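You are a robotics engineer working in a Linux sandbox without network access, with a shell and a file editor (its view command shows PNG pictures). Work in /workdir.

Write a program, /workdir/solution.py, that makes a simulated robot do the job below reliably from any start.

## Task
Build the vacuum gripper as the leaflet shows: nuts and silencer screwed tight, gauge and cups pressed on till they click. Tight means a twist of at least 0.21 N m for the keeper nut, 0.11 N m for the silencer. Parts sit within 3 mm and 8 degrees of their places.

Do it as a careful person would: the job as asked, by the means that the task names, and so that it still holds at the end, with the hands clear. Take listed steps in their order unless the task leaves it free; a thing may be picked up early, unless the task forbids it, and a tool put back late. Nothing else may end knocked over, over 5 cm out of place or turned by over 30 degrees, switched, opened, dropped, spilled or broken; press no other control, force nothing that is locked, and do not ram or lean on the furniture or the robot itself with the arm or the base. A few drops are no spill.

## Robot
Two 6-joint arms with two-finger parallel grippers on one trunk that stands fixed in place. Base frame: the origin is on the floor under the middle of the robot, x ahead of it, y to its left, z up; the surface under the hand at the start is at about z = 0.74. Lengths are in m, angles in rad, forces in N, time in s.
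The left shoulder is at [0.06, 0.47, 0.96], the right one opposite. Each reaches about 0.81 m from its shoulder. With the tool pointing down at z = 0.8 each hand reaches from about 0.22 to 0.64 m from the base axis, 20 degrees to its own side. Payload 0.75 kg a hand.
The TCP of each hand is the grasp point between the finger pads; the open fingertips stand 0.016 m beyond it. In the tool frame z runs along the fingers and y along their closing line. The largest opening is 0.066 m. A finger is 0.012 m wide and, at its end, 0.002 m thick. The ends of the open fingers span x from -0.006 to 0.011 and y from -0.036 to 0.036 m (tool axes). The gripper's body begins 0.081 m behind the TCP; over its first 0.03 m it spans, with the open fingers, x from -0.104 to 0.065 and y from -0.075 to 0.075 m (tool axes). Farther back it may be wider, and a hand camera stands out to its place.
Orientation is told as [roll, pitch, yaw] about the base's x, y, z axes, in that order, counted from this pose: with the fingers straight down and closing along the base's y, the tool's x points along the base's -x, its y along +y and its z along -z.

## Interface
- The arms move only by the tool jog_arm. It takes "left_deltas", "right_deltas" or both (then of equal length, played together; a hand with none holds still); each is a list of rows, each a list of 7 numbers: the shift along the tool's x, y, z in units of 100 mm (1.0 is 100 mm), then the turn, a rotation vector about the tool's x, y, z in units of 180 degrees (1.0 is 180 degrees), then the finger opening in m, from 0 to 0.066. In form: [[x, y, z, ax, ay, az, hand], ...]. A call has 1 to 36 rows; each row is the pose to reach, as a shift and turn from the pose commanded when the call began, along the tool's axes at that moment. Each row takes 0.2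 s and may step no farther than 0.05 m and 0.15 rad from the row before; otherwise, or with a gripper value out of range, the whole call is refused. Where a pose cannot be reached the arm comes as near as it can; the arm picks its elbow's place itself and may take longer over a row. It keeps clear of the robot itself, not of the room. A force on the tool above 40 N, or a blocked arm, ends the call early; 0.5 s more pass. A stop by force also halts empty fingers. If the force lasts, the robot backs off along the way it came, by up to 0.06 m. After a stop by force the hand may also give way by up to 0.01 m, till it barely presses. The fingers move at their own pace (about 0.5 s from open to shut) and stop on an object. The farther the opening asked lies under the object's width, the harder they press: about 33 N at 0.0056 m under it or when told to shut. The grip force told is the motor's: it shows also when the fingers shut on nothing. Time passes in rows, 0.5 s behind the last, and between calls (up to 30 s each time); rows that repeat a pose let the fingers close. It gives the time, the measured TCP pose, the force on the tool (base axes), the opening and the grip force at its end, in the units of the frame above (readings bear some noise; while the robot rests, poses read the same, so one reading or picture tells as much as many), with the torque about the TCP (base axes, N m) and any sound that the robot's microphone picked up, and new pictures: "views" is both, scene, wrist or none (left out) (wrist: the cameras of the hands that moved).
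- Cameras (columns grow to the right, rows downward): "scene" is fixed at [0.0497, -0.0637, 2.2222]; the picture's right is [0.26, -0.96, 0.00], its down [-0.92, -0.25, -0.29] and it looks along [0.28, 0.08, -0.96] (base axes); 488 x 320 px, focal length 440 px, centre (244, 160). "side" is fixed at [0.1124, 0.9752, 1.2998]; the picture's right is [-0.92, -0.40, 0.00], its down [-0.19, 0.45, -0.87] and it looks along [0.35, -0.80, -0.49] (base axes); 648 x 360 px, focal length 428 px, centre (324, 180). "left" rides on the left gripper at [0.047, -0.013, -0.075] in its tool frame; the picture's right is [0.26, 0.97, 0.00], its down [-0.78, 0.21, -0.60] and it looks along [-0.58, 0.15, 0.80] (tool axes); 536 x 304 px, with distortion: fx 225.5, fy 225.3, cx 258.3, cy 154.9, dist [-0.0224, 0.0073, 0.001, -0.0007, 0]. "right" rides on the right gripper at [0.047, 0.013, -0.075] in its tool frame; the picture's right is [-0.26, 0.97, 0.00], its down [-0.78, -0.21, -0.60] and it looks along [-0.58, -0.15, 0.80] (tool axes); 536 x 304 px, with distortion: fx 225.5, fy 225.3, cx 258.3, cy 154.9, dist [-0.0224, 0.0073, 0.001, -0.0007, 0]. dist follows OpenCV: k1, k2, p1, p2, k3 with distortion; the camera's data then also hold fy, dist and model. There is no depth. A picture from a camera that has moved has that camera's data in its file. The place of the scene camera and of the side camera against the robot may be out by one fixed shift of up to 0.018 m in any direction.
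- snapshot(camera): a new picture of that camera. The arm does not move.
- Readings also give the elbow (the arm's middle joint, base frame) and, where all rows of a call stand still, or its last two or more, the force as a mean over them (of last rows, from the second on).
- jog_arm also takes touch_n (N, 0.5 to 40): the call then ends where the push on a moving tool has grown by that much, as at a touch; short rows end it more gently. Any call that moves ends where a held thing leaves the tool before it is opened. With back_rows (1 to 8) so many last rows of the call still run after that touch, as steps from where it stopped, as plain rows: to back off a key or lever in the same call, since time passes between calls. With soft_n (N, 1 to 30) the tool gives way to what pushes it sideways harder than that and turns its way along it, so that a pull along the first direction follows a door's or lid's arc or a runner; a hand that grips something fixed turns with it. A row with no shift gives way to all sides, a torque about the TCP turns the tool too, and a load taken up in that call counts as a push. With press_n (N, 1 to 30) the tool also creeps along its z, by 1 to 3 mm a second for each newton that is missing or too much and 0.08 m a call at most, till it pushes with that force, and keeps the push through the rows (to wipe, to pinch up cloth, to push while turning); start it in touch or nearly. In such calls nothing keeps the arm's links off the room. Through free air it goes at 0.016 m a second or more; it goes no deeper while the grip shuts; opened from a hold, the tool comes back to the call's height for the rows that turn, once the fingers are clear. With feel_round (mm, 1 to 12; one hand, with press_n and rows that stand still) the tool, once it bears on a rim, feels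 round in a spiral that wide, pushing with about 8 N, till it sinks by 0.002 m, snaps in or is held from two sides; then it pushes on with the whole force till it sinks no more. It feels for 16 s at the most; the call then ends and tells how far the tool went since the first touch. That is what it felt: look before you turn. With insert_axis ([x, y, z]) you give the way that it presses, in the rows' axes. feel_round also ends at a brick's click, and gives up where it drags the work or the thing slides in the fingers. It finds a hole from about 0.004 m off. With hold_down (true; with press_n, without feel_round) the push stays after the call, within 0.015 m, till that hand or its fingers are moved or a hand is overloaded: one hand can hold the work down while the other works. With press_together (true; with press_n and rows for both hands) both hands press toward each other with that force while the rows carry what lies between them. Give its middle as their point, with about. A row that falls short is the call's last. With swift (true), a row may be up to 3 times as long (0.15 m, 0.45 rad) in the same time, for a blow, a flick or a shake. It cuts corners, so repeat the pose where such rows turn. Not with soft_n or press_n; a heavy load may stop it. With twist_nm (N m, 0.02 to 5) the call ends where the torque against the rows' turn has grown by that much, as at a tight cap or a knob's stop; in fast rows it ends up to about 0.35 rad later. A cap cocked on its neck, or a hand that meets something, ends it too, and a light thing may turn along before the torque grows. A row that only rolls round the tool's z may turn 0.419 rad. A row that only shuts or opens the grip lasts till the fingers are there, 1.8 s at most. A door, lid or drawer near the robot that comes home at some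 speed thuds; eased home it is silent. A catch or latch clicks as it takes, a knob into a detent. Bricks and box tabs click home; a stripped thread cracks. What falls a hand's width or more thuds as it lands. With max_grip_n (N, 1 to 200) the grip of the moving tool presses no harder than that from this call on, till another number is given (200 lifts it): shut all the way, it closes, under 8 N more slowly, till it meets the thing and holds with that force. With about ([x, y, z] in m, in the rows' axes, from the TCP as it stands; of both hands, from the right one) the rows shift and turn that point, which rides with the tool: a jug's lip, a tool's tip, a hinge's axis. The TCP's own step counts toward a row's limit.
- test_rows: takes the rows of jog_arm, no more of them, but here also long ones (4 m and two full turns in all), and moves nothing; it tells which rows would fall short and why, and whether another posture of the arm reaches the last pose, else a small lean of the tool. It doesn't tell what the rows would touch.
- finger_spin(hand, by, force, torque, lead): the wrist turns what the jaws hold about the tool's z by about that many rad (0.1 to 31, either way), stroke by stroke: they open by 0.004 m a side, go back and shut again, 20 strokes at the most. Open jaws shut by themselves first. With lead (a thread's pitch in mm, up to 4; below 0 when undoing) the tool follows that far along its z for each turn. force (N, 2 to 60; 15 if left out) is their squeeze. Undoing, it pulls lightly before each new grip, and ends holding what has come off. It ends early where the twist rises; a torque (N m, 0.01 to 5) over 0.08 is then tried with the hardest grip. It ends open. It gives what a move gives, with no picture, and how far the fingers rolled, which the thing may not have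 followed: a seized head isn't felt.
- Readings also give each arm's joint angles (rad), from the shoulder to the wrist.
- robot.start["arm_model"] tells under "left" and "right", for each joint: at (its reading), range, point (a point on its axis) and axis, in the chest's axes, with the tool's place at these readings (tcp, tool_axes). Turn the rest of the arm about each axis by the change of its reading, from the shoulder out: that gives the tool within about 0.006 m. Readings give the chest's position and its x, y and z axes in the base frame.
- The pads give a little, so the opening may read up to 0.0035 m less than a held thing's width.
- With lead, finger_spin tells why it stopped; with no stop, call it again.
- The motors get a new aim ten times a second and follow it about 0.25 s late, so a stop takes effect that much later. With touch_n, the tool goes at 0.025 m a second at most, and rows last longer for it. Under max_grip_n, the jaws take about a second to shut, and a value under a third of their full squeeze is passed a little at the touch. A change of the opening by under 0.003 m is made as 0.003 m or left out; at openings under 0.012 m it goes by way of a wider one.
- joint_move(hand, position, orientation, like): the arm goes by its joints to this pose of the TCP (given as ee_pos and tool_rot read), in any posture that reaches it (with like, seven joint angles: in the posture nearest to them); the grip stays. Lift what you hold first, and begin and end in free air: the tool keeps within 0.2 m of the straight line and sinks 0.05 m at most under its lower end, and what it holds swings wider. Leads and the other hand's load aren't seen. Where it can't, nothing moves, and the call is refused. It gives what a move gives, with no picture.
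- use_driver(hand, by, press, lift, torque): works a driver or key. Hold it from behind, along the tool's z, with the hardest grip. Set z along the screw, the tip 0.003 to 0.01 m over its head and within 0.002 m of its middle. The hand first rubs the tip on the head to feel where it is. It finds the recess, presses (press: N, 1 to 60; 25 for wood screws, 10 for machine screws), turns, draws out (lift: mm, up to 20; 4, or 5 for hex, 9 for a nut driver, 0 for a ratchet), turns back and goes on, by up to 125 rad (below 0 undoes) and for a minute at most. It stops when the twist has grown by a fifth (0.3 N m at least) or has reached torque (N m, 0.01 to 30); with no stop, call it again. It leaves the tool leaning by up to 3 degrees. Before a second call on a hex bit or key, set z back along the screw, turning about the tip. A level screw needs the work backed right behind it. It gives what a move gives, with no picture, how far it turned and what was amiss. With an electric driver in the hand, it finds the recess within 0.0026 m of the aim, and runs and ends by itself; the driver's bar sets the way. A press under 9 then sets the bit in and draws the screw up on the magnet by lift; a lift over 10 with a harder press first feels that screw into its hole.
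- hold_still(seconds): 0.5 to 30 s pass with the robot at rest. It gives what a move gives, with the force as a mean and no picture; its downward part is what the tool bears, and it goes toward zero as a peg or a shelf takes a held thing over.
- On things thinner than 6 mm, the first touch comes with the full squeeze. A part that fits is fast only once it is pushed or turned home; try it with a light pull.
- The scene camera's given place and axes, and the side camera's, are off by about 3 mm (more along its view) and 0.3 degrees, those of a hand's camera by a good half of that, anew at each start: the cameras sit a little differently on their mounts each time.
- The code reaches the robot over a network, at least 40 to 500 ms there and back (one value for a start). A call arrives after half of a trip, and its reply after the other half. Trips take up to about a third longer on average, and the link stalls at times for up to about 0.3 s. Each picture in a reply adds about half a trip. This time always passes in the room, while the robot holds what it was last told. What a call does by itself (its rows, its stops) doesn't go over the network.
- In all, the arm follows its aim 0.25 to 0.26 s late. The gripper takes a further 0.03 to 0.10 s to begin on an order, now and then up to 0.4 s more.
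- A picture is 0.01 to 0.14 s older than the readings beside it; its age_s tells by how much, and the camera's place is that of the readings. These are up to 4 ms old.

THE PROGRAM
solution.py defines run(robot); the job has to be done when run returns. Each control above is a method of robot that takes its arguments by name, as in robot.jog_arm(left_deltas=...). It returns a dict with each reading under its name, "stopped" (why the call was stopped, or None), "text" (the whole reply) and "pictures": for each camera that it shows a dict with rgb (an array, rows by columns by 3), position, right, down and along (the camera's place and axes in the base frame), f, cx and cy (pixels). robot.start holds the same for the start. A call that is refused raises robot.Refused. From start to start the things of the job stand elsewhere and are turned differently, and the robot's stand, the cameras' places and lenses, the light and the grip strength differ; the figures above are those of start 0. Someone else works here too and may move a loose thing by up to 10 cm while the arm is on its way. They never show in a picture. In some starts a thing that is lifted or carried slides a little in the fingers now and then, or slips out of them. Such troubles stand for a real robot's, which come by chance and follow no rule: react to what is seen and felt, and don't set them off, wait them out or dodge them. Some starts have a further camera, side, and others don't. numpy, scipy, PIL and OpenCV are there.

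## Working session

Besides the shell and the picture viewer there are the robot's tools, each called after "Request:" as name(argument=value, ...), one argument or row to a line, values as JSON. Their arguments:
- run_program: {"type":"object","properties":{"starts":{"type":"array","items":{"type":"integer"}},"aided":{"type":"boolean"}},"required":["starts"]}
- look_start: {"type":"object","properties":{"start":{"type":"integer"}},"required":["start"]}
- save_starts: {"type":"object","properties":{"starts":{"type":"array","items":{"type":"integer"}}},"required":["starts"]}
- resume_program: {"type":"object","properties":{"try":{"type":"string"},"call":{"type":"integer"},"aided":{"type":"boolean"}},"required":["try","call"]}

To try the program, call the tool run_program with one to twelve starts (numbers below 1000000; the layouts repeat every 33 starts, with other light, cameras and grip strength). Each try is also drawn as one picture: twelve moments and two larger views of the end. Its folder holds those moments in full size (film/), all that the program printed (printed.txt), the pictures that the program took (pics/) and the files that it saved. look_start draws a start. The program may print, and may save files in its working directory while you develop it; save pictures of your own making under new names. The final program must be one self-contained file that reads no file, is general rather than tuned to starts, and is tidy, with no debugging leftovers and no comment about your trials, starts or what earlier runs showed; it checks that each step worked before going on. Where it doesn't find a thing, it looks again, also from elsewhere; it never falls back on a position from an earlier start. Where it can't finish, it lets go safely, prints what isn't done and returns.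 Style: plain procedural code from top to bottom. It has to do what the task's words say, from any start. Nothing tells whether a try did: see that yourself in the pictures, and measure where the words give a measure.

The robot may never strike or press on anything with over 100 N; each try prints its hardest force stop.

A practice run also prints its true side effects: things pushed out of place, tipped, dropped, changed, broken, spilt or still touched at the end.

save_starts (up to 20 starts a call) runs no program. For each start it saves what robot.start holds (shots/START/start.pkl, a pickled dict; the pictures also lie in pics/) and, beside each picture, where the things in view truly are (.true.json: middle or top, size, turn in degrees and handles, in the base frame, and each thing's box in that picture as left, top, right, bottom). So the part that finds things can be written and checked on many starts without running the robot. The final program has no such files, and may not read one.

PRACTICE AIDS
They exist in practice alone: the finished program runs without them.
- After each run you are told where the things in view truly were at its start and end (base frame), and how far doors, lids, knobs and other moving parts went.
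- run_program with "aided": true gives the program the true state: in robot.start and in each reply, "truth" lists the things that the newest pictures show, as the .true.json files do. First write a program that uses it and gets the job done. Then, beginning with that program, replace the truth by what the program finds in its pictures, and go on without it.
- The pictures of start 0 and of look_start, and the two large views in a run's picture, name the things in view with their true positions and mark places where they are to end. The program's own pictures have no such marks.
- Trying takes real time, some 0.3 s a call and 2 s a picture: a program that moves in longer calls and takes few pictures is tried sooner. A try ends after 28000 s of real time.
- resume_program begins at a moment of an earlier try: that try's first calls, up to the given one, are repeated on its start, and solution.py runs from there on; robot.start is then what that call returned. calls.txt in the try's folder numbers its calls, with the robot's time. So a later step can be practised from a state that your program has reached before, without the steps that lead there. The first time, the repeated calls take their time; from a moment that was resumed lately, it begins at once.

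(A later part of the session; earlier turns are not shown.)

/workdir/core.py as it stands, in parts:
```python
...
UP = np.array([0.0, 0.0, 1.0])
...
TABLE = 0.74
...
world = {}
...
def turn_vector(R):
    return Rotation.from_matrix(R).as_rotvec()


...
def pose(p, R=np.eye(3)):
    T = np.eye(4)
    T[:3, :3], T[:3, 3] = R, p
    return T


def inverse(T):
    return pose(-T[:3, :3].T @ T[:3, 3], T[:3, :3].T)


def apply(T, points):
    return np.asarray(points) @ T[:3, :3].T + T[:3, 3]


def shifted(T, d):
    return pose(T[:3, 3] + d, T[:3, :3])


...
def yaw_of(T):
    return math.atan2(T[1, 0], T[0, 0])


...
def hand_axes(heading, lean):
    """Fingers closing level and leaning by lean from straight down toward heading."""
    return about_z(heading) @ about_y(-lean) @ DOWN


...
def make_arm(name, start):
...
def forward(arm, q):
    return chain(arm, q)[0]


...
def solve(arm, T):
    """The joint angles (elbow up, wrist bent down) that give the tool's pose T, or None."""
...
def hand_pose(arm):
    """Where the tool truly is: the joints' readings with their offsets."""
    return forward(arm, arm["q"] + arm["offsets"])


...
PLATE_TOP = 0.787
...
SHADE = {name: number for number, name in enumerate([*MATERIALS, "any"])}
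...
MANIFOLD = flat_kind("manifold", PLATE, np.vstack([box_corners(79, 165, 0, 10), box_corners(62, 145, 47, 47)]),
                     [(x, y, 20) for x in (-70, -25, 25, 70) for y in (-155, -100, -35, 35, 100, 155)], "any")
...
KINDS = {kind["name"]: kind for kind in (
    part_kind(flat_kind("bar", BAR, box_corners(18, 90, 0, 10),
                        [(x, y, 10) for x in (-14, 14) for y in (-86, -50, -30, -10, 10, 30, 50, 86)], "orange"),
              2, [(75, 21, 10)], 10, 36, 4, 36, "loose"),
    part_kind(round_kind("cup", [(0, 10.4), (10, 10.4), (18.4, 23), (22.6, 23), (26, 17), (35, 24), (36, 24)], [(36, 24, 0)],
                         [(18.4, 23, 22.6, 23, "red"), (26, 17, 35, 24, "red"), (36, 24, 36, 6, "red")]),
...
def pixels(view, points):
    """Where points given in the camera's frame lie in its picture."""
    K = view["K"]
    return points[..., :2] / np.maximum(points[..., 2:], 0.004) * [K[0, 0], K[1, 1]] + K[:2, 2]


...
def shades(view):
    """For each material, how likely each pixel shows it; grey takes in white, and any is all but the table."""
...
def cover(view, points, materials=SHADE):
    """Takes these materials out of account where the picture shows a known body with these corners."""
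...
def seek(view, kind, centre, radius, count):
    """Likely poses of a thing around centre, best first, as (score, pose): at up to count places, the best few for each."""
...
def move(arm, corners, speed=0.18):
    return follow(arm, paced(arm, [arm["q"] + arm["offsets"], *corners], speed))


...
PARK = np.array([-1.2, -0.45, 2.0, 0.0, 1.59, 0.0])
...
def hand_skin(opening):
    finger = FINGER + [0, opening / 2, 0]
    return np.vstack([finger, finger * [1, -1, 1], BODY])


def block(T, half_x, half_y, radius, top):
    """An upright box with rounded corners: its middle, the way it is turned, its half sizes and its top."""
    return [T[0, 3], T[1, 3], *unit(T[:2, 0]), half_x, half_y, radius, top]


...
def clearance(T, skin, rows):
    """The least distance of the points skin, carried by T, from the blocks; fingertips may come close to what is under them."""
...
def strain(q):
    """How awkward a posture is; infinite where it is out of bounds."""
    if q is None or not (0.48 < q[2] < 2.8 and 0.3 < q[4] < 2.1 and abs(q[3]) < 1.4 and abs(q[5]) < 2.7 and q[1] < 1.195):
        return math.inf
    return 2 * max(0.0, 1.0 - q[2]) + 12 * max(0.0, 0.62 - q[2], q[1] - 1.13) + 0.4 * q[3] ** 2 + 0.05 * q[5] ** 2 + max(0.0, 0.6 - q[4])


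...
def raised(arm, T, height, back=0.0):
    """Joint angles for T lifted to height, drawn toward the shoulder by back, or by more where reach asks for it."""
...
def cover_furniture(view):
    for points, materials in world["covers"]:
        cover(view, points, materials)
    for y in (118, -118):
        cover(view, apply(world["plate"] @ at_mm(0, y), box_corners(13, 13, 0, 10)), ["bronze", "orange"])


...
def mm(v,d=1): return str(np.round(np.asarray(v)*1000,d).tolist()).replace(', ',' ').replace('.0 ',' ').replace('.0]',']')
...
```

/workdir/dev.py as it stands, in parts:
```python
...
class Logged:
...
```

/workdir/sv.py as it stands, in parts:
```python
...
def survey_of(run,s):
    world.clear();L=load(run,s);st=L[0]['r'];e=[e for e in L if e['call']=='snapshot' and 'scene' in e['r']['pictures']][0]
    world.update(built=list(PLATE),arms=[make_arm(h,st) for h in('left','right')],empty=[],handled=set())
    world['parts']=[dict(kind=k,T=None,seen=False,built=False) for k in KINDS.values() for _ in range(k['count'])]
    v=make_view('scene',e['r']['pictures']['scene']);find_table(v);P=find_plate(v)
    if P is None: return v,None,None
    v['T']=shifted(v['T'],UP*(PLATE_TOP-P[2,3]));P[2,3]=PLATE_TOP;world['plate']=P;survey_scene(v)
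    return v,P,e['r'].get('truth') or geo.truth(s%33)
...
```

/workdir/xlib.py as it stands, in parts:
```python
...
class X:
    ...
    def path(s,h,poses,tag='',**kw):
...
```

```bash
cd /workdir && cp solution.py sol_dev.py && cat > solution.py <<'E'
import sys
sys.path.insert(0,'/workdir')
from dev import *
def run(robot):
    world.update(robot=Logged(robot),arms=[make_arm(h,robot.start) for h in('left','right')],heard='')
    for arm in world["arms"]: move(arm, [raised(arm, hand_pose(arm), 0.97), PARK])
    a=world['arms'][1];move(a,[solve(a,pose([0.35,-0.25,0.97],hand_axes(0.6,0.1)))])
    rng=np.random.default_rng(0);out=[];O=forward(a,a['command'])
    B=np.array([block(pose(np.zeros(3)),0.17,0.6,0,0.83)])
    while len(out)<500:
        T=pose([rng.uniform(0.17,0.33),rng.uniform(-0.3,0.05),rng.uniform(0.75,0.8)],hand_axes(rng.uniform(-3.1,3.1),rng.uniform(0,0.8)*(rng.random()<0.8)));op=rng.choice([0.034,0.056])
        c=clearance(T,hand_skin(op),B)
        if strain(solve(a,T))==math.inf or not -0.005<c<0.035: continue
        rows=[];q0=a['command'];q1=solve(a,shifted(T,UP*0.15))
        if q1 is None: continue
        for U in [forward(a,q0+(q1-q0)*k/3) for k in(1,2,3)]+[T]:
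            D=inverse(O)@U;rows.append([*map(float,10*D[:3,3]),*map(float,turn_vector(D[:3,:3])/math.pi),float(op)])
        try: t=robot.test_rows(right_deltas=rows)['text']
        except robot.Refused as e: t='REF '+str(e)
        out.append((T,op,c,t))
    pickle.dump(out,open('probe.pkl','wb'))
E
cat > q.py <<'E'
from sv import *
v,P,tr=survey_of('022',123)
v.pop('shades');cover(v, apply(shifted(world["plate"], (TABLE - PLATE_TOP) * UP), MANIFOLD["corners"]), ["grey", "white", "black", "any"]);cover_furniture(v)
for s,T in seek(v,KINDS['bar'],[0.45,0],0.75,6): print('%.2f'%s,mm(T[:2,3],0),round(math.degrees(yaw_of(T))),end='; ')
m=shades(v)[SHADE['orange']];u=np.rint(pixels(v,apply(inverse(v['T']),[[0.32,-0.182,0.75]])))[0].astype(int)
print(np.round(m[u[1]-3:u[1]+4,u[0]-8:u[0]+8:2],1),v['rgb'][u[1]+3,u[0]+3],world['table colours'])
E
python q.py
```

```text
0.90 [383 -228] 0; 0.74 [382 -226] 172; 0.61 [385 -226] 15; [[1.  1.  1.  1.  1.  0.7 0.  0. ]
 [1.  1.  1.  1.  1.  0.  0.  0. ]
 [1.  1.  1.  1.  0.6 0.  0.  0. ]
 [1.  1.  1.  1.  0.  0.  0.  0. ]
 [1.  1.  1.  0.3 0.  0.  0.  0. ]
 [1.  1.  1.  0.  0.  0.  0.  0. ]
 [1.  1.  0.2 0.  0.  0.  0.  0. ]] [ 88. 118. 157.] {'scene': array([ 90., 121., 163.], dtype=float32)}
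```

Request:
run_program(
  starts=[130],
)

```text
start 130: the program ran to its end; ended at 93 s after 503 calls; force stops 0; side effects: none; picture: runs/024_start130/film.png
truly, at the start (base frame, m): bronze filter middle [0.345, 0.361, 0.755], turned 117.0 degrees; cup stem middle [0.246, 0.355, 0.765], turned 174.0 degrees; bronze filter middle [0.457, 0.249, 0.755], turned -144.0 degrees; cup stem middle [0.553, 0.007, 0.765], turned 167.0 degrees; bronze filter middle [0.619, 0.393, 0.755], turned -86.0 degrees; cup stem middle [0.362, 0.415, 0.765], turned -164.0 degrees; bronze filter middle [0.381, 0.338, 0.755], turned 15.0 degrees; cup stem middle [0.337, 0.49, 0.765], turned -11.0 degrees; keeper bar middle [0.45, -0.43, 0.745], turned 95.0 degrees; keeper bar middle [0.249, -0.282, 0.745], turned -80.0 degrees; ejector cartridge middle [0.289, 0.059, 0.756], turned 80.0 degrees; bellows cup middle [0.594, -0.293, 0.758], turned -127.0 degrees; bellows cup middle [0.491, -0.273, 0.758], turned 169.0 degrees; bellows cup middle [0.339, -0.227, 0.758], turned -87.0 degrees; bellows cup middle [0.261, -0.044, 0.758], turned -90.0 degrees; keeper nut middle [0.604, -0.377, 0.75], turned -166.0 degrees
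truly, at the end (base frame, m): bronze filter middle [0.345, 0.361, 0.755], turned 117.0 degrees; cup stem middle [0.246, 0.355, 0.765], turned 174.0 degrees; bronze filter middle [0.457, 0.249, 0.755], turned -144.0 degrees; cup stem middle [0.553, 0.007, 0.765], turned 167.0 degrees; bronze filter middle [0.619, 0.393, 0.755], turned -86.0 degrees; cup stem middle [0.362, 0.415, 0.765], turned -164.0 degrees; bronze filter middle [0.381, 0.338, 0.755], turned 15.0 degrees; cup stem middle [0.337, 0.49, 0.765], turned -11.0 degrees; keeper bar middle [0.45, -0.43, 0.745], turned 95.0 degrees; keeper bar middle [0.249, -0.282, 0.745], turned -80.0 degrees; ejector cartridge middle [0.289, 0.059, 0.756], turned 80.0 degrees; bellows cup middle [0.594, -0.293, 0.758], turned -127.0 degrees; bellows cup middle [0.491, -0.273, 0.758], turned 169.0 degrees; bellows cup middle [0.339, -0.227, 0.758], turned -87.0 degrees; bellows cup middle [0.261, -0.044, 0.758], turned -90.0 degrees; keeper nut middle [0.604, -0.377, 0.75], turned -166.0 degrees
```

```bash
cd /workdir; ls; wc -l src/*.py; cat build.py ed.py dev.py sol_dev.py hooks.py
```

```text
__pycache__
build.py
bundle.py
cal1.py
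cal2.py
cal3.py
cal4.py
cal5.py
cal6.py
cal7.py
col1.py
col2.py
colours.pkl
core.py
dev.py
dev1.py
ds.py
ed.py
ev.py
exp.py
fake.py
geo.py
hooks.py
kin.py
mont.py
obs.py
peek.py
pics
pl.py
plates.pkl
plot.py
q.py
runs
sh.py
shots
smoke.sh
sol_dev.py
solution.py
src
start0
sv.py
up.py
v
vis.py
xlib.py
  180 src/a_base.py
  140 src/b_shapes.py
  210 src/c_edges.py
   99 src/ca_colour.py
  123 src/d_motion.py
  106 src/e_calibrate.py
  333 src/f_plan.py
  203 src/g_survey.py
  149 src/h_handle.py
  215 src/i_fit.py
  146 src/j_job.py
 1904 total
import glob,sys
def build(dst='/workdir/core.py'):
    s='\n\n'.join(open(f).read().rstrip('\n')+'\n' for f in sorted(glob.glob('/workdir/src/*.py')))
    if dst.endswith('core.py'): s+='\n\n'+open('/workdir/hooks.py').read()
    else: s=''.join(l for l in s.splitlines(True) if not l.rstrip().endswith('# dev'))
    open(dst,'w').write(s)
if __name__=='__main__': build(*sys.argv[1:])
def sub(f,a,b,n=1):
    f='/workdir/src/'+f if '/' not in f else f
    s=open(f).read();assert s.count(a)>=1,(f,a);assert n==0 or s.count(a)==1,('many',f,a);open(f,'w').write(s.replace(a,b))
def swap(f,name,text):
    """replace a whole top-level function"""
    import re
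    f='/workdir/src/'+f;s=open(f).read();m=re.search(r'^def %s\(.*?(?=\n\n\n|\Z)'%name,s,re.S|re.M);assert m,name
    open(f,'w').write((s[:m.start()]+text.strip('\n')+s[m.end():]).rstrip('\n').replace('\n\n\n\n\n\n','\n\n\n')+'\n')
"""development helpers: logging robot"""
from core import *
import core,pickle,time
class Enough(BaseException): pass
class Logged:
    def __init__(s,robot,sim=1e9,real=1e9,built=99):
        s.r=robot;s.start=robot.start;s.Refused=robot.Refused;s.f=open('log.pkl','wb');s.n=0;s.tag='';s.put('start',{},robot.start);s.lim=sim,real,built;s.t0=time.time();s.last=robot.start;s.t=0
    def put(s,name,kw,r):
        st={a['name']:dict({k:np.copy(a[k]) for k in('command','way','offsets','mount')},held=a['held'] and a['held']['kind']['name'],inhand=a.get('in hand')) for a in world.get('arms',[])}
        parts=[(p['kind']['name'],p['T'],p['seen'],p['built'],p.get('fast')) for p in world.get('parts',[])]
        pickle.dump(dict(n=s.n,call=name,kw=kw,r=r,tag=s.tag,arms=st,plate=world.get('plate'),parts=parts,errors=world.get('errors'),guess=world.get('plate guess'),doubt=world.get('doubt') if name=='snapshot' else None),s.f);s.f.flush();s.n+=1
    def __getattr__(s,name):
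        def call(**kw):
            if s.t>s.lim[0] or time.time()-s.t0>s.lim[1] or sum(p['built'] for p in world.get('parts',[]))>=s.lim[2]: raise Enough
            r=getattr(s.r,name)(**kw);s.put(name,kw,r);s.last=r;s.t=r.get('time_s',s.t);return r
        return call
def dev_run(robot,**kw):
    R=Logged(robot,**kw)
    try: core.run(R)
    except Enough: print('cut')
    except Exception as e:
        import traceback;say(traceback.format_exc());print('CRASH',repr(e),traceback.extract_tb(e.__traceback__)[-1].name)
    print('built',sum(p['built'] for p in world.get('parts',[])),'sim %.0f real %.0f calls %d'%(R.t,time.time()-R.t0,R.n))
def load(run,s):
    out=[]
    with open(f'/workdir/runs/{run}_start{s}/log.pkl','rb') as f:
        while True:
            try: out.append(pickle.load(f))
            except Exception: return out
import sys
sys.path.insert(0,'/workdir')
from dev import dev_run
def run(robot): dev_run(robot,real=6000)
# development hooks
NAMES={'bronze filter':'filter','cup stem':'stem','keeper bar':'bar','ejector cartridge':'cartridge','bellows cup':'cup','keeper nut':'nut'}
import time
LOG=[];T0=time.time();SHOW=[True]
def say(*a):
    if not LOG: LOG.append(open('notes.txt','w'))
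    print('%4.0f/%.0f #%d'%(world['reply']['time_s'] if 'reply' in world else 0,time.time()-T0,getattr(world.get('robot'),'n',0)),*a,file=LOG[0]);LOG[0].flush()
def mm(v,d=1): return str(np.round(np.asarray(v)*1000,d).tolist()).replace(', ',' ').replace('.0 ',' ').replace('.0]',']')
def fs(f): return 'none' if not f else 'm%.2f n%.0f s%.0f'%(f['match'],f['count'],f['surprise'])
def change(A,B): return mm(B[:3,3]-A[:3,3])+mm(turn_vector(B[:3,:3]@A[:3,:3].T),0)
def draw(view,items,scale=2,others=(),gamma=0.7):
    im=(255*(view['rgb'].clip(0,255)/255)**gamma).astype(np.uint8)[...,::-1]
    im=cv2.resize(im,None,fx=scale,fy=scale,interpolation=cv2.INTER_CUBIC)
    for model,T in items:
        for u,v in (pixels(view,visible_edges(view,model,T,others)[0])+0.5)*scale-0.5:
            cv2.circle(im,(int(round(u*16)),int(round(v*16))),10,(0,255,255),-1,cv2.LINE_AA,4)
    return im
def show(view,items,name):
    if SHOW[0]: cv2.imwrite('%04d_%s.jpg'%(world['robot'].n,name),draw(view,items),[1,80])
def truth_of(name,p):
    r=getattr(world['robot'],'last',{});T=[t for t in r.get('truth') or [] if NAMES.get(t['name'],t['name'].split()[-1])==name]
    if not T: return ''
    t=min(T,key=lambda t:np.linalg.norm(np.array(t['centre'][:2])-p[:2]));return 'TRUE %s foot %s tilt %s yaw %s'%(mm(t['centre'][:2]),mm(t['foot_top_z'][0]),t['tilt'],t['yaw'])
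def forces(arm):
    r=world['reply'];n=arm['name'];return 'F',np.round(r.get(n+'_mean force') or r[n+'_force'],0).tolist(),'M',r[n+'_ft_torque'],'op',mm(arm['opening']),r['stopped'] or '',*[l for l in r['text'].split('\n') if any(w in l.lower() for w in('sound','click','crack','thud','heard','reach'))]
```

```bash
cd /workdir; cat src/a_base.py src/b_shapes.py
```

```text
import math

import cv2
import numpy as np
from scipy.spatial.transform import Rotation

UP = np.array([0.0, 0.0, 1.0])
DOWN = np.diag([-1.0, 1.0, -1.0])
JOINTS = [0, 1, 3, 4, 5, 6]
TABLE = 0.74
OPEN = 0.066
STIFFNESS = np.array([100, 265, 235, 72, 72, 30])

world = {}


class Trouble(Exception):
    """A step went otherwise than planned."""


# ---------------------------------------------------------------- geometry

def unit(v):
    return v / (np.linalg.norm(v, axis=-1, keepdims=True) + 1e-12)


def turn(vector):
    return cv2.Rodrigues(np.asarray(vector, float))[0]


def turn_vector(R):
    return Rotation.from_matrix(R).as_rotvec()


def about_y(a):
    c, s = math.cos(a), math.sin(a)
    return np.array([[c, 0, s], [0, 1, 0], [-s, 0, c]])


def about_z(a):
    c, s = math.cos(a), math.sin(a)
    return np.array([[c, -s, 0], [s, c, 0], [0, 0, 1]])


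def pose(p, R=np.eye(3)):
    T = np.eye(4)
    T[:3, :3], T[:3, 3] = R, p
    return T


def inverse(T):
    return pose(-T[:3, :3].T @ T[:3, 3], T[:3, :3].T)


def apply(T, points):
    return np.asarray(points) @ T[:3, :3].T + T[:3, 3]


def shifted(T, d):
    return pose(T[:3, 3] + d, T[:3, :3])


def nudged(T, d, centre):
    """T shifted by d[:3] and turned by d[3:] about centre."""
    R = turn(d[3:])
    return pose(R @ (T[:3, 3] - centre) + centre + d[:3], R @ T[:3, :3])


def apart(A, B):
    return np.linalg.norm(A[:3, 3] - B[:3, 3]), np.linalg.norm(turn_vector(A[:3, :3].T @ B[:3, :3]))


def wrap(a):
    return (a + math.pi) % (2 * math.pi) - math.pi


def yaw_of(T):
    return math.atan2(T[1, 0], T[0, 0])


def upright(T):
    return T[2, 2] > 0.95


def hand_axes(heading, lean):
    """Fingers closing level and leaning by lean from straight down toward heading."""
    return about_z(heading) @ about_y(-lean) @ DOWN


# -------------------------------------------------------------- kinematics

def make_arm(name, start):
    model = start["arm_model"][name]
    points = np.array(model["point"]) + np.round(start["chest position"], 3)
    at = np.array(model["at"])[JOINTS]
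    sign = float(np.sign(model["axis"][0][2]))
    upper = (about_z(sign * at[0]) @ about_y(at[1])).T @ (points[3] - points[1])
    arm = {
        "name": name, "sign": sign, "side": float(np.sign(points[1][1])), "shoulder": points[1], "upper": upper * [1, 0, 1],
        "fore": np.linalg.norm(points[5] - points[3]),
        "tool": np.linalg.norm(np.array(model["tcp"]) - model["point"][5]),
        "range": np.array(model["range"])[JOINTS],
        "q": at, "way": np.zeros(6), "grip": OPEN, "opening": OPEN, "held": None, "hold": 0.0,
        "offsets": np.zeros(6), "slot": slice(4, 16) if name == "left" else slice(16, 28),
    }
    arm["command"] = at - lag(at, arm["way"])
    picture = start["pictures"][name]
    arm["mount"] = arm["given mount"] = inverse(read_pose(arm, start)) @ camera_pose(picture)
    return arm


def read_pose(arm, reply):
    R = Rotation.from_euler("xyz", reply[arm["name"] + "_tool_rot"]).as_matrix() @ DOWN
    return pose(reply[arm["name"] + "_ee_pos"], R)


def camera_pose(picture):
    axes = np.array([picture["right"], picture["down"], picture["along"]], float).T
    return pose(picture["position"], Rotation.from_matrix(axes).as_matrix())


def chain(arm, q):
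    """The tool's pose and each joint's axis and a point on it."""
    s = arm["sign"]
    R0 = about_z(s * q[0])
    elbow = arm["shoulder"] + R0 @ about_y(q[1]) @ arm["upper"]
    R2 = R0 @ about_y(q[1] + q[2])
    wrist = elbow + arm["fore"] * R2[:, 2]
    R4 = R2 @ about_z(s * q[3]) @ about_y(q[4])
    R = R4 @ about_z(s * q[5])
    axes = np.array([s * UP, R0[:, 1], R0[:, 1], s * R2[:, 2], R4[:, 1], s * R[:, 2]])
    points = np.array([arm["shoulder"], arm["shoulder"], elbow, wrist, wrist, wrist])
    return pose(wrist + arm["tool"] * R[:, 2], R), axes, points


def forward(arm, q):
    return chain(arm, q)[0]


def jacobian(arm, q, point=None):
    T, axes, points = chain(arm, q)
    return np.vstack([np.cross(axes, (T[:3, 3] if point is None else point) - points).T, axes.T])


def solve(arm, T):
    """The joint angles (elbow up, wrist bent down) that give the tool's pose T, or None."""
    s = arm["sign"]
    x, y, z = T[:3, 3] - arm["tool"] * T[:3, 2] - arm["shoulder"]
    a, b = math.hypot(arm["upper"][0], arm["upper"][2]), arm["fore"]
    crank = math.atan2(arm["upper"][0], arm["upper"][2])
    c = (x * x + y * y + z * z - a * a - b * b) / (2 * a * b)
    if abs(c) > 1:
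        return None
    bend = math.acos(c)
    waist = math.atan2(y, x)
    shoulder = math.atan2(math.hypot(x, y), z) - math.atan2(b * math.sin(bend), a + b * c) - crank
    W = (about_z(waist) @ about_y(shoulder + bend + crank)).T @ T[:3, :3]
    return np.array([s * waist, shoulder, bend + crank, s * math.atan2(W[1, 2], W[0, 2]),
                     math.acos(min(1.0, max(-1.0, W[2, 2]))), s * math.atan2(W[2, 1], -W[2, 0])])


def hand_pose(arm):
    """Where the tool truly is: the joints' readings with their offsets."""
    return forward(arm, arm["q"] + arm["offsets"])


def friction(q):
    return np.array([0.0026, 0.005 + 0.58 * sag(q)[1], 0.0075, 0.0025, 0.0045, 0.0035])


def sag(q):
    tip = math.sin(q[1] + q[2]) * math.cos(q[4]) + math.cos(q[1] + q[2]) * math.sin(q[4]) * math.cos(q[3])
    return np.array([0, 0.02 * math.sin(q[1]) + 0.008 * math.cos(q[1]) + 0.01 * math.sin(q[1] + q[2]) + 0.002 * tip,
                     0.008 * math.sin(q[1] + q[2]), -0.007 * math.sin(q[1] + q[2]) * math.sin(q[4]) * math.sin(q[3]),
                     0.007 * (math.cos(q[1] + q[2]) * math.sin(q[4]) + math.sin(q[1] + q[2]) * math.cos(q[4]) * math.cos(q[3])), 0])


def lag(q, way):
    """How far each joint rests from its command after last moving the way given."""
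    return sag(q) - 0.9 * way * friction(q)
# ------------------------------------------------- shapes of the parts, in mm

def turned_shape(profile, marks=(), contrast=0):
    """A round body from its (height, radius) profile. Its outline shows as edges, and so do the circles marks,
    given as (height, radius, contrast); contrast is 1 where it is brighter outside, -1 where darker, 0 for either."""
    corners = np.array(profile, float).reshape(-1, 2) / 1000
    marks = {(z / 1000, r / 1000): sign for z, r, sign in marks}
    shape = {"square": False, "slices": np.zeros((0, 3)), "lines": [], "rings": [], "walls": []}
    if len(corners):
        z, r = corners.T
        heights = np.unique(np.concatenate([z, np.arange(z[0], z[-1], 0.001)]))
        radii = np.maximum(np.interp(heights - 1e-7, z, r), np.interp(heights + 1e-7, z, r))
        shape["slices"] = np.column_stack([heights, radii, radii])
        sides = np.diff(np.vstack([(z[0], 0), corners, (z[-1], 0)]), axis=0)
        normals = unit(sides * [1, -1])
        for corner, below, above in zip(map(tuple, corners), normals, normals[1:]):
            if corner in marks or below[0] * above[1] > below[1] * above[0]:
                shape["rings"].append((*corner, marks.get(corner, contrast), below, above, corner in marks))
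                marks.pop(corner, None)
        shape["walls"] = [(*a, *b, contrast) for a, b in zip(corners, corners[1:]) if b[0] - a[0] > 0.0035]
    shape["rings"] += [(*corner, sign, (0, 1), (0, 1), True) for corner, sign in marks.items()]
    return shape


def box_shape(half_x, half_y, low, high, contrast=None):
    """A box whose top outline shows as edges, unless contrast is None."""
    x, y, z = half_x / 1000, half_y / 1000, high / 1000
    heights = np.linspace(low, high, 6) / 1000
    lines = [((s * x, -y, z), (s * x, y, z), (s, 0, 0), contrast) for s in (-1, 1)]
    lines += [((-x, s * y, z), (x, s * y, z), (0, s, 0), contrast) for s in (-1, 1)]
    return {"square": True, "slices": np.array([(h, x, y) for h in heights]), "rings": [], "walls": [],
            "lines": [] if contrast is None else lines}


def at_mm(x, y, z=0.0):
    return pose(np.array([x, y, z]) / 1000)


BLADE = np.array([(8, 0, 18), (-3, 0, 18), (8, 3, 18), (-3, 3, 18), (23, 2, -40), (24, 20, -40),
                  (-18, 0, -40), (-25, 0, -75), (24, 2, -66), (24, 30, -60), (-25, 30, -75)]) / 1000
KNUCKLE = np.array([(x, y, z) for y in (4, 42) for x, z in ((25, -47), (31, -52), (34, -60), (31, -70), (0, -75), (10, -50))]) / 1000

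PLATE_TOP = 0.787
PORT = turned_shape([], [(0, 7.9, 1)])
STUD = turned_shape([(0, 4), (20, 4), (21, 3)], [(0, 4, -1), (21, 3, 0)], -1)
RING = turned_shape([(0, 12.5), (5.5, 12.5)], [(5.5, 12.5, -1), (5.5, 9.6, 1)])
NIPPLE = turned_shape([(9.5, 4.9), (12.5, 4.9)], [(12.5, 4.9, -1)], -1)
PORTS = [(x, y) for x in (40, -40) for y in (70, -70)]
STUDS = [(40, 0), (-40, 0)]
PLATE = ([(box_shape(61.8, 144.9, -30, 0, 0), np.eye(4)), (RING, at_mm(0, -118)), (NIPPLE, at_mm(0, 118))]
         + [(STUD, at_mm(x, y)) for x, y in STUDS] + [(PORT, at_mm(x, y)) for x, y in PORTS])
BAR = ([(box_shape(18, 90, 0, 10, 0), np.eye(4)), (turned_shape([], [(10, 4.65, 0)]), np.eye(4))]
       + [(turned_shape([], [(10, 12.3, 0)]), at_mm(0, y)) for y in (70, -70)])

# Each material's colours against the table's, as logarithms (red over green, blue over green, brightness), and their spreads.
MATERIALS = {
    "table": [(0, 0, -0.15, 0.03, 0.03, 0.35)],
    "grey": [(0.15, -0.11, -0.15, 0.05, 0.05, 0.35)],
    "white": [(0.23, -0.22, 0.45, 0.05, 0.05, 0.22)],
    "black": [(0.2, -0.15, -1.05, 0.08, 0.08, 0.22), (0.02, 0, -1.3, 0.08, 0.06, 0.2), (0.11, -0.075, -0.7, 0.05, 0.04, 0.17)],
    "blue": [(-0.38, 0.3, -0.8, 0.12, 0.09, 0.3)],
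    "bronze": [(0.5, -0.62, -0.28, 0.08, 0.14, 0.2), (0.36, -0.45, -0.65, 0.09, 0.14, 0.25)],
    "orange": [(0.82, -0.82, -0.15, 0.1, 0.14, 0.3), (0.64, -0.5, 0.08, 0.08, 0.08, 0.15)],
    "green": [(-0.45, -0.58, -0.2, 0.17, 0.17, 0.4)],
    "red": [(0.75, -0.14, -0.75, 0.22, 0.1, 0.4)],
}
SHADE = {name: number for number, name in enumerate([*MATERIALS, "any"])}


def box_corners(half_x, half_y, low, high):
    return np.array([(x, y, z) for x in (-half_x, half_x) for y in (-half_y, half_y) for z in (low, high)]) / 1000


def flat_kind(name, model, corners, points, material):
    """A thing known by the colour of its level top at these points."""
    paint = np.array([(*np.array(point) / 1000, 0, 0, 1, SHADE[material]) for point in points])
    return {"name": name, "model": model, "corners": corners, "paint": paint, "round": False, "even": False,
            "rests": [pose(np.zeros(3), about_z(a)) for a in np.radians(np.arange(0, 180, 7.5))]}


def round_kind(name, profile, marks, bands):
    """A turned part. bands give its colours as (height, radius, height, radius, material); it rests on any wide face of its hull."""
    ring = [about_z(a) for a in np.radians(np.arange(0, 360, 30))]
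    paint = []
    for z0, r0, z1, r1, material in bands:
        n = max(1, round(math.hypot(z1 - z0, r1 - r0) / 6))
        for z, r in np.linspace((z0, r0), (z1, r1), 2 * n + 1)[1::2]:
            paint += [(*R @ (r, 0, z) / 1000, *R @ (z1 - z0, 0, r0 - r1) * r / n, SHADE[material]) for R in ring]
    corners = np.array([R @ (r, 0, z) / 1000 for z, r in profile for R in ring])
    height = profile[-1][0]
    even = profile == [(round(height - z, 1), r) for z, r in profile[::-1]]
    hull = cv2.convexHull(np.float32([(side * r, z) for z, r in profile for side in (1, -1)]))[:, 0]
    rests = [np.eye(4)]
    for dr, dz in np.roll(hull, -1, 0) - hull:
        if math.hypot(dr, dz) > 12 and (dz > 0 or (dz == 0 and dr < 0 and not even)):
            tilt = about_y(math.atan2(dz, dr))
            rest = pose(-tilt[:, 2] * [height / 2000, 0, 0] - UP * (corners @ tilt[2]).min(), tilt)
            rests += [pose(np.zeros(3), about_z(a)) @ rest for a in np.radians(np.arange(0, (180 if even else 360) if dz else 1, 20))]
    return {"name": name, "model": [(turned_shape(profile, marks), np.eye(4))], "corners": corners, "paint": np.array(paint),
            "round": True, "even": even, "rests": rests}


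def part_kind(kind, count, steps, hold, width, seat, entry, joint):
    """steps: (half length, radius, top) of the upright blocks that enclose it; hold: the height at which it is gripped;
    seat: the height of its foot over the plate when it is home; entry: how far above that it first meets its mate."""
    return dict(kind, count=count, steps=np.array(steps) / 1000, height=steps[-1][2] / 1000, hold=hold / 1000, width=width / 1000,
                seat=seat, entry=entry / 1000, joint=joint)


MANIFOLD = flat_kind("manifold", PLATE, np.vstack([box_corners(79, 165, 0, 10), box_corners(62, 145, 47, 47)]),
                     [(x, y, 20) for x in (-70, -25, 25, 70) for y in (-155, -100, -35, 35, 100, 155)], "any")
RAIL = flat_kind("rail", [], box_corners(20, 100, 0, 22), [(x, y, 22) for x in (-13, 13) for y in range(-95, 96, 19)], "grey")
KINDS = {kind["name"]: kind for kind in (
    part_kind(flat_kind("bar", BAR, box_corners(18, 90, 0, 10),
                        [(x, y, 10) for x in (-14, 14) for y in (-86, -50, -30, -10, 10, 30, 50, 86)], "orange"),
              2, [(75, 21, 10)], 10, 36, 4, 36, "loose"),
    part_kind(round_kind("cup", [(0, 10.4), (10, 10.4), (18.4, 23), (22.6, 23), (26, 17), (35, 24), (36, 24)], [(36, 24, 0)],
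                         [(18.4, 23, 22.6, 23, "red"), (26, 17, 35, 24, "red"), (36, 24, 36, 6, "red")]),
              4, [(0, 24, 36)], 28, 47, 40, 10, "snap"),
    part_kind(round_kind("cartridge", [(0, 7.9), (1.2, 9), (30.8, 9), (32, 7.9)], [(32, 7.9, 0)],
                         [(0, 0, 0, 8, "green"), (1, 9, 31, 9, "green"), (32, 8, 32, 0, "green")]),
              1, [(0, 9, 32)], 31, 18, -12, 17.5, "tight"),
    part_kind(round_kind("nut", [(0, 8.5), (7.4, 8.5), (7.4, 14.5), (21, 14.5)], [(21, 14.5, 0), (21, 4.2, 1)],
                         [(7.4, 9, 7.4, 14.5, "black"), (7.4, 14.5, 21, 14.5, "black"), (21, 14.5, 21, 0, "black")]),
              2, [(0, 15, 21)], 17, 29, 13.5, 7.5, "thread"),
    part_kind(round_kind("gauge", [(0, 11), (12.7, 11), (12.7, 19), (25.6, 19), (27.5, 17.2)], [(27.5, 17.2, -1)],
                         [(12.7, 12, 12.7, 19, "blue"), (12.7, 19, 25.6, 19, "blue"), (27.5, 16, 27.5, 3, "white")]),
              1, [(0, 19, 27.5)], 21, 37.5, 3, 10, "snap"),
    part_kind(round_kind("silencer", [(0, 16.8), (19.5, 16.8), (19.5, 16.5), (35.4, 16.5), (37.5, 14.4)], [],
                         [(0, 12, 0, 16.8, "grey"), (0, 16.8, 35.4, 16.5, "grey"), (37.5, 15, 37.5, 0, "white")]),
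              1, [(0, 17, 37.5)], 28, 33, 0.5, 21, "thread"),
    part_kind(round_kind("filter", [(0, 6), (1, 7), (29, 7), (30, 6)], [(30, 6, 0)],
                         [(0, 0, 0, 6, "bronze"), (1, 7, 29, 7, "bronze"), (30, 6, 30, 0, "bronze")]),
              4, [(0, 7, 30)], 29, 14, -14, 14, "tight"),
    part_kind(round_kind("stem", [(0, 15), (3, 15), (3, 11), (38.5, 11), (40, 9.5), (40, 5), (49, 5), (50, 3.8)],
                         [(3, 15, 0), (38.5, 11, 0), (50, 3.8, 0)],
                         [(0, 8, 0, 15, "grey"), (3, 15, 3, 11, "grey"), (3, 11, 38.5, 11, "grey"), (40, 11, 40, 0, "grey")]),
              4, [(0, 15, 3), (0, 11, 40), (0, 6, 50)], 30, 22, 0, 17, "loose"))}
STEPS = [("cartridge", [(0, -118)]), ("filter", PORTS), ("stem", PORTS), ("bar", STUDS), ("nut", STUDS),
         ("gauge", [(0, 118)]), ("silencer", [(0, -118)]), ("cup", PORTS)]
```

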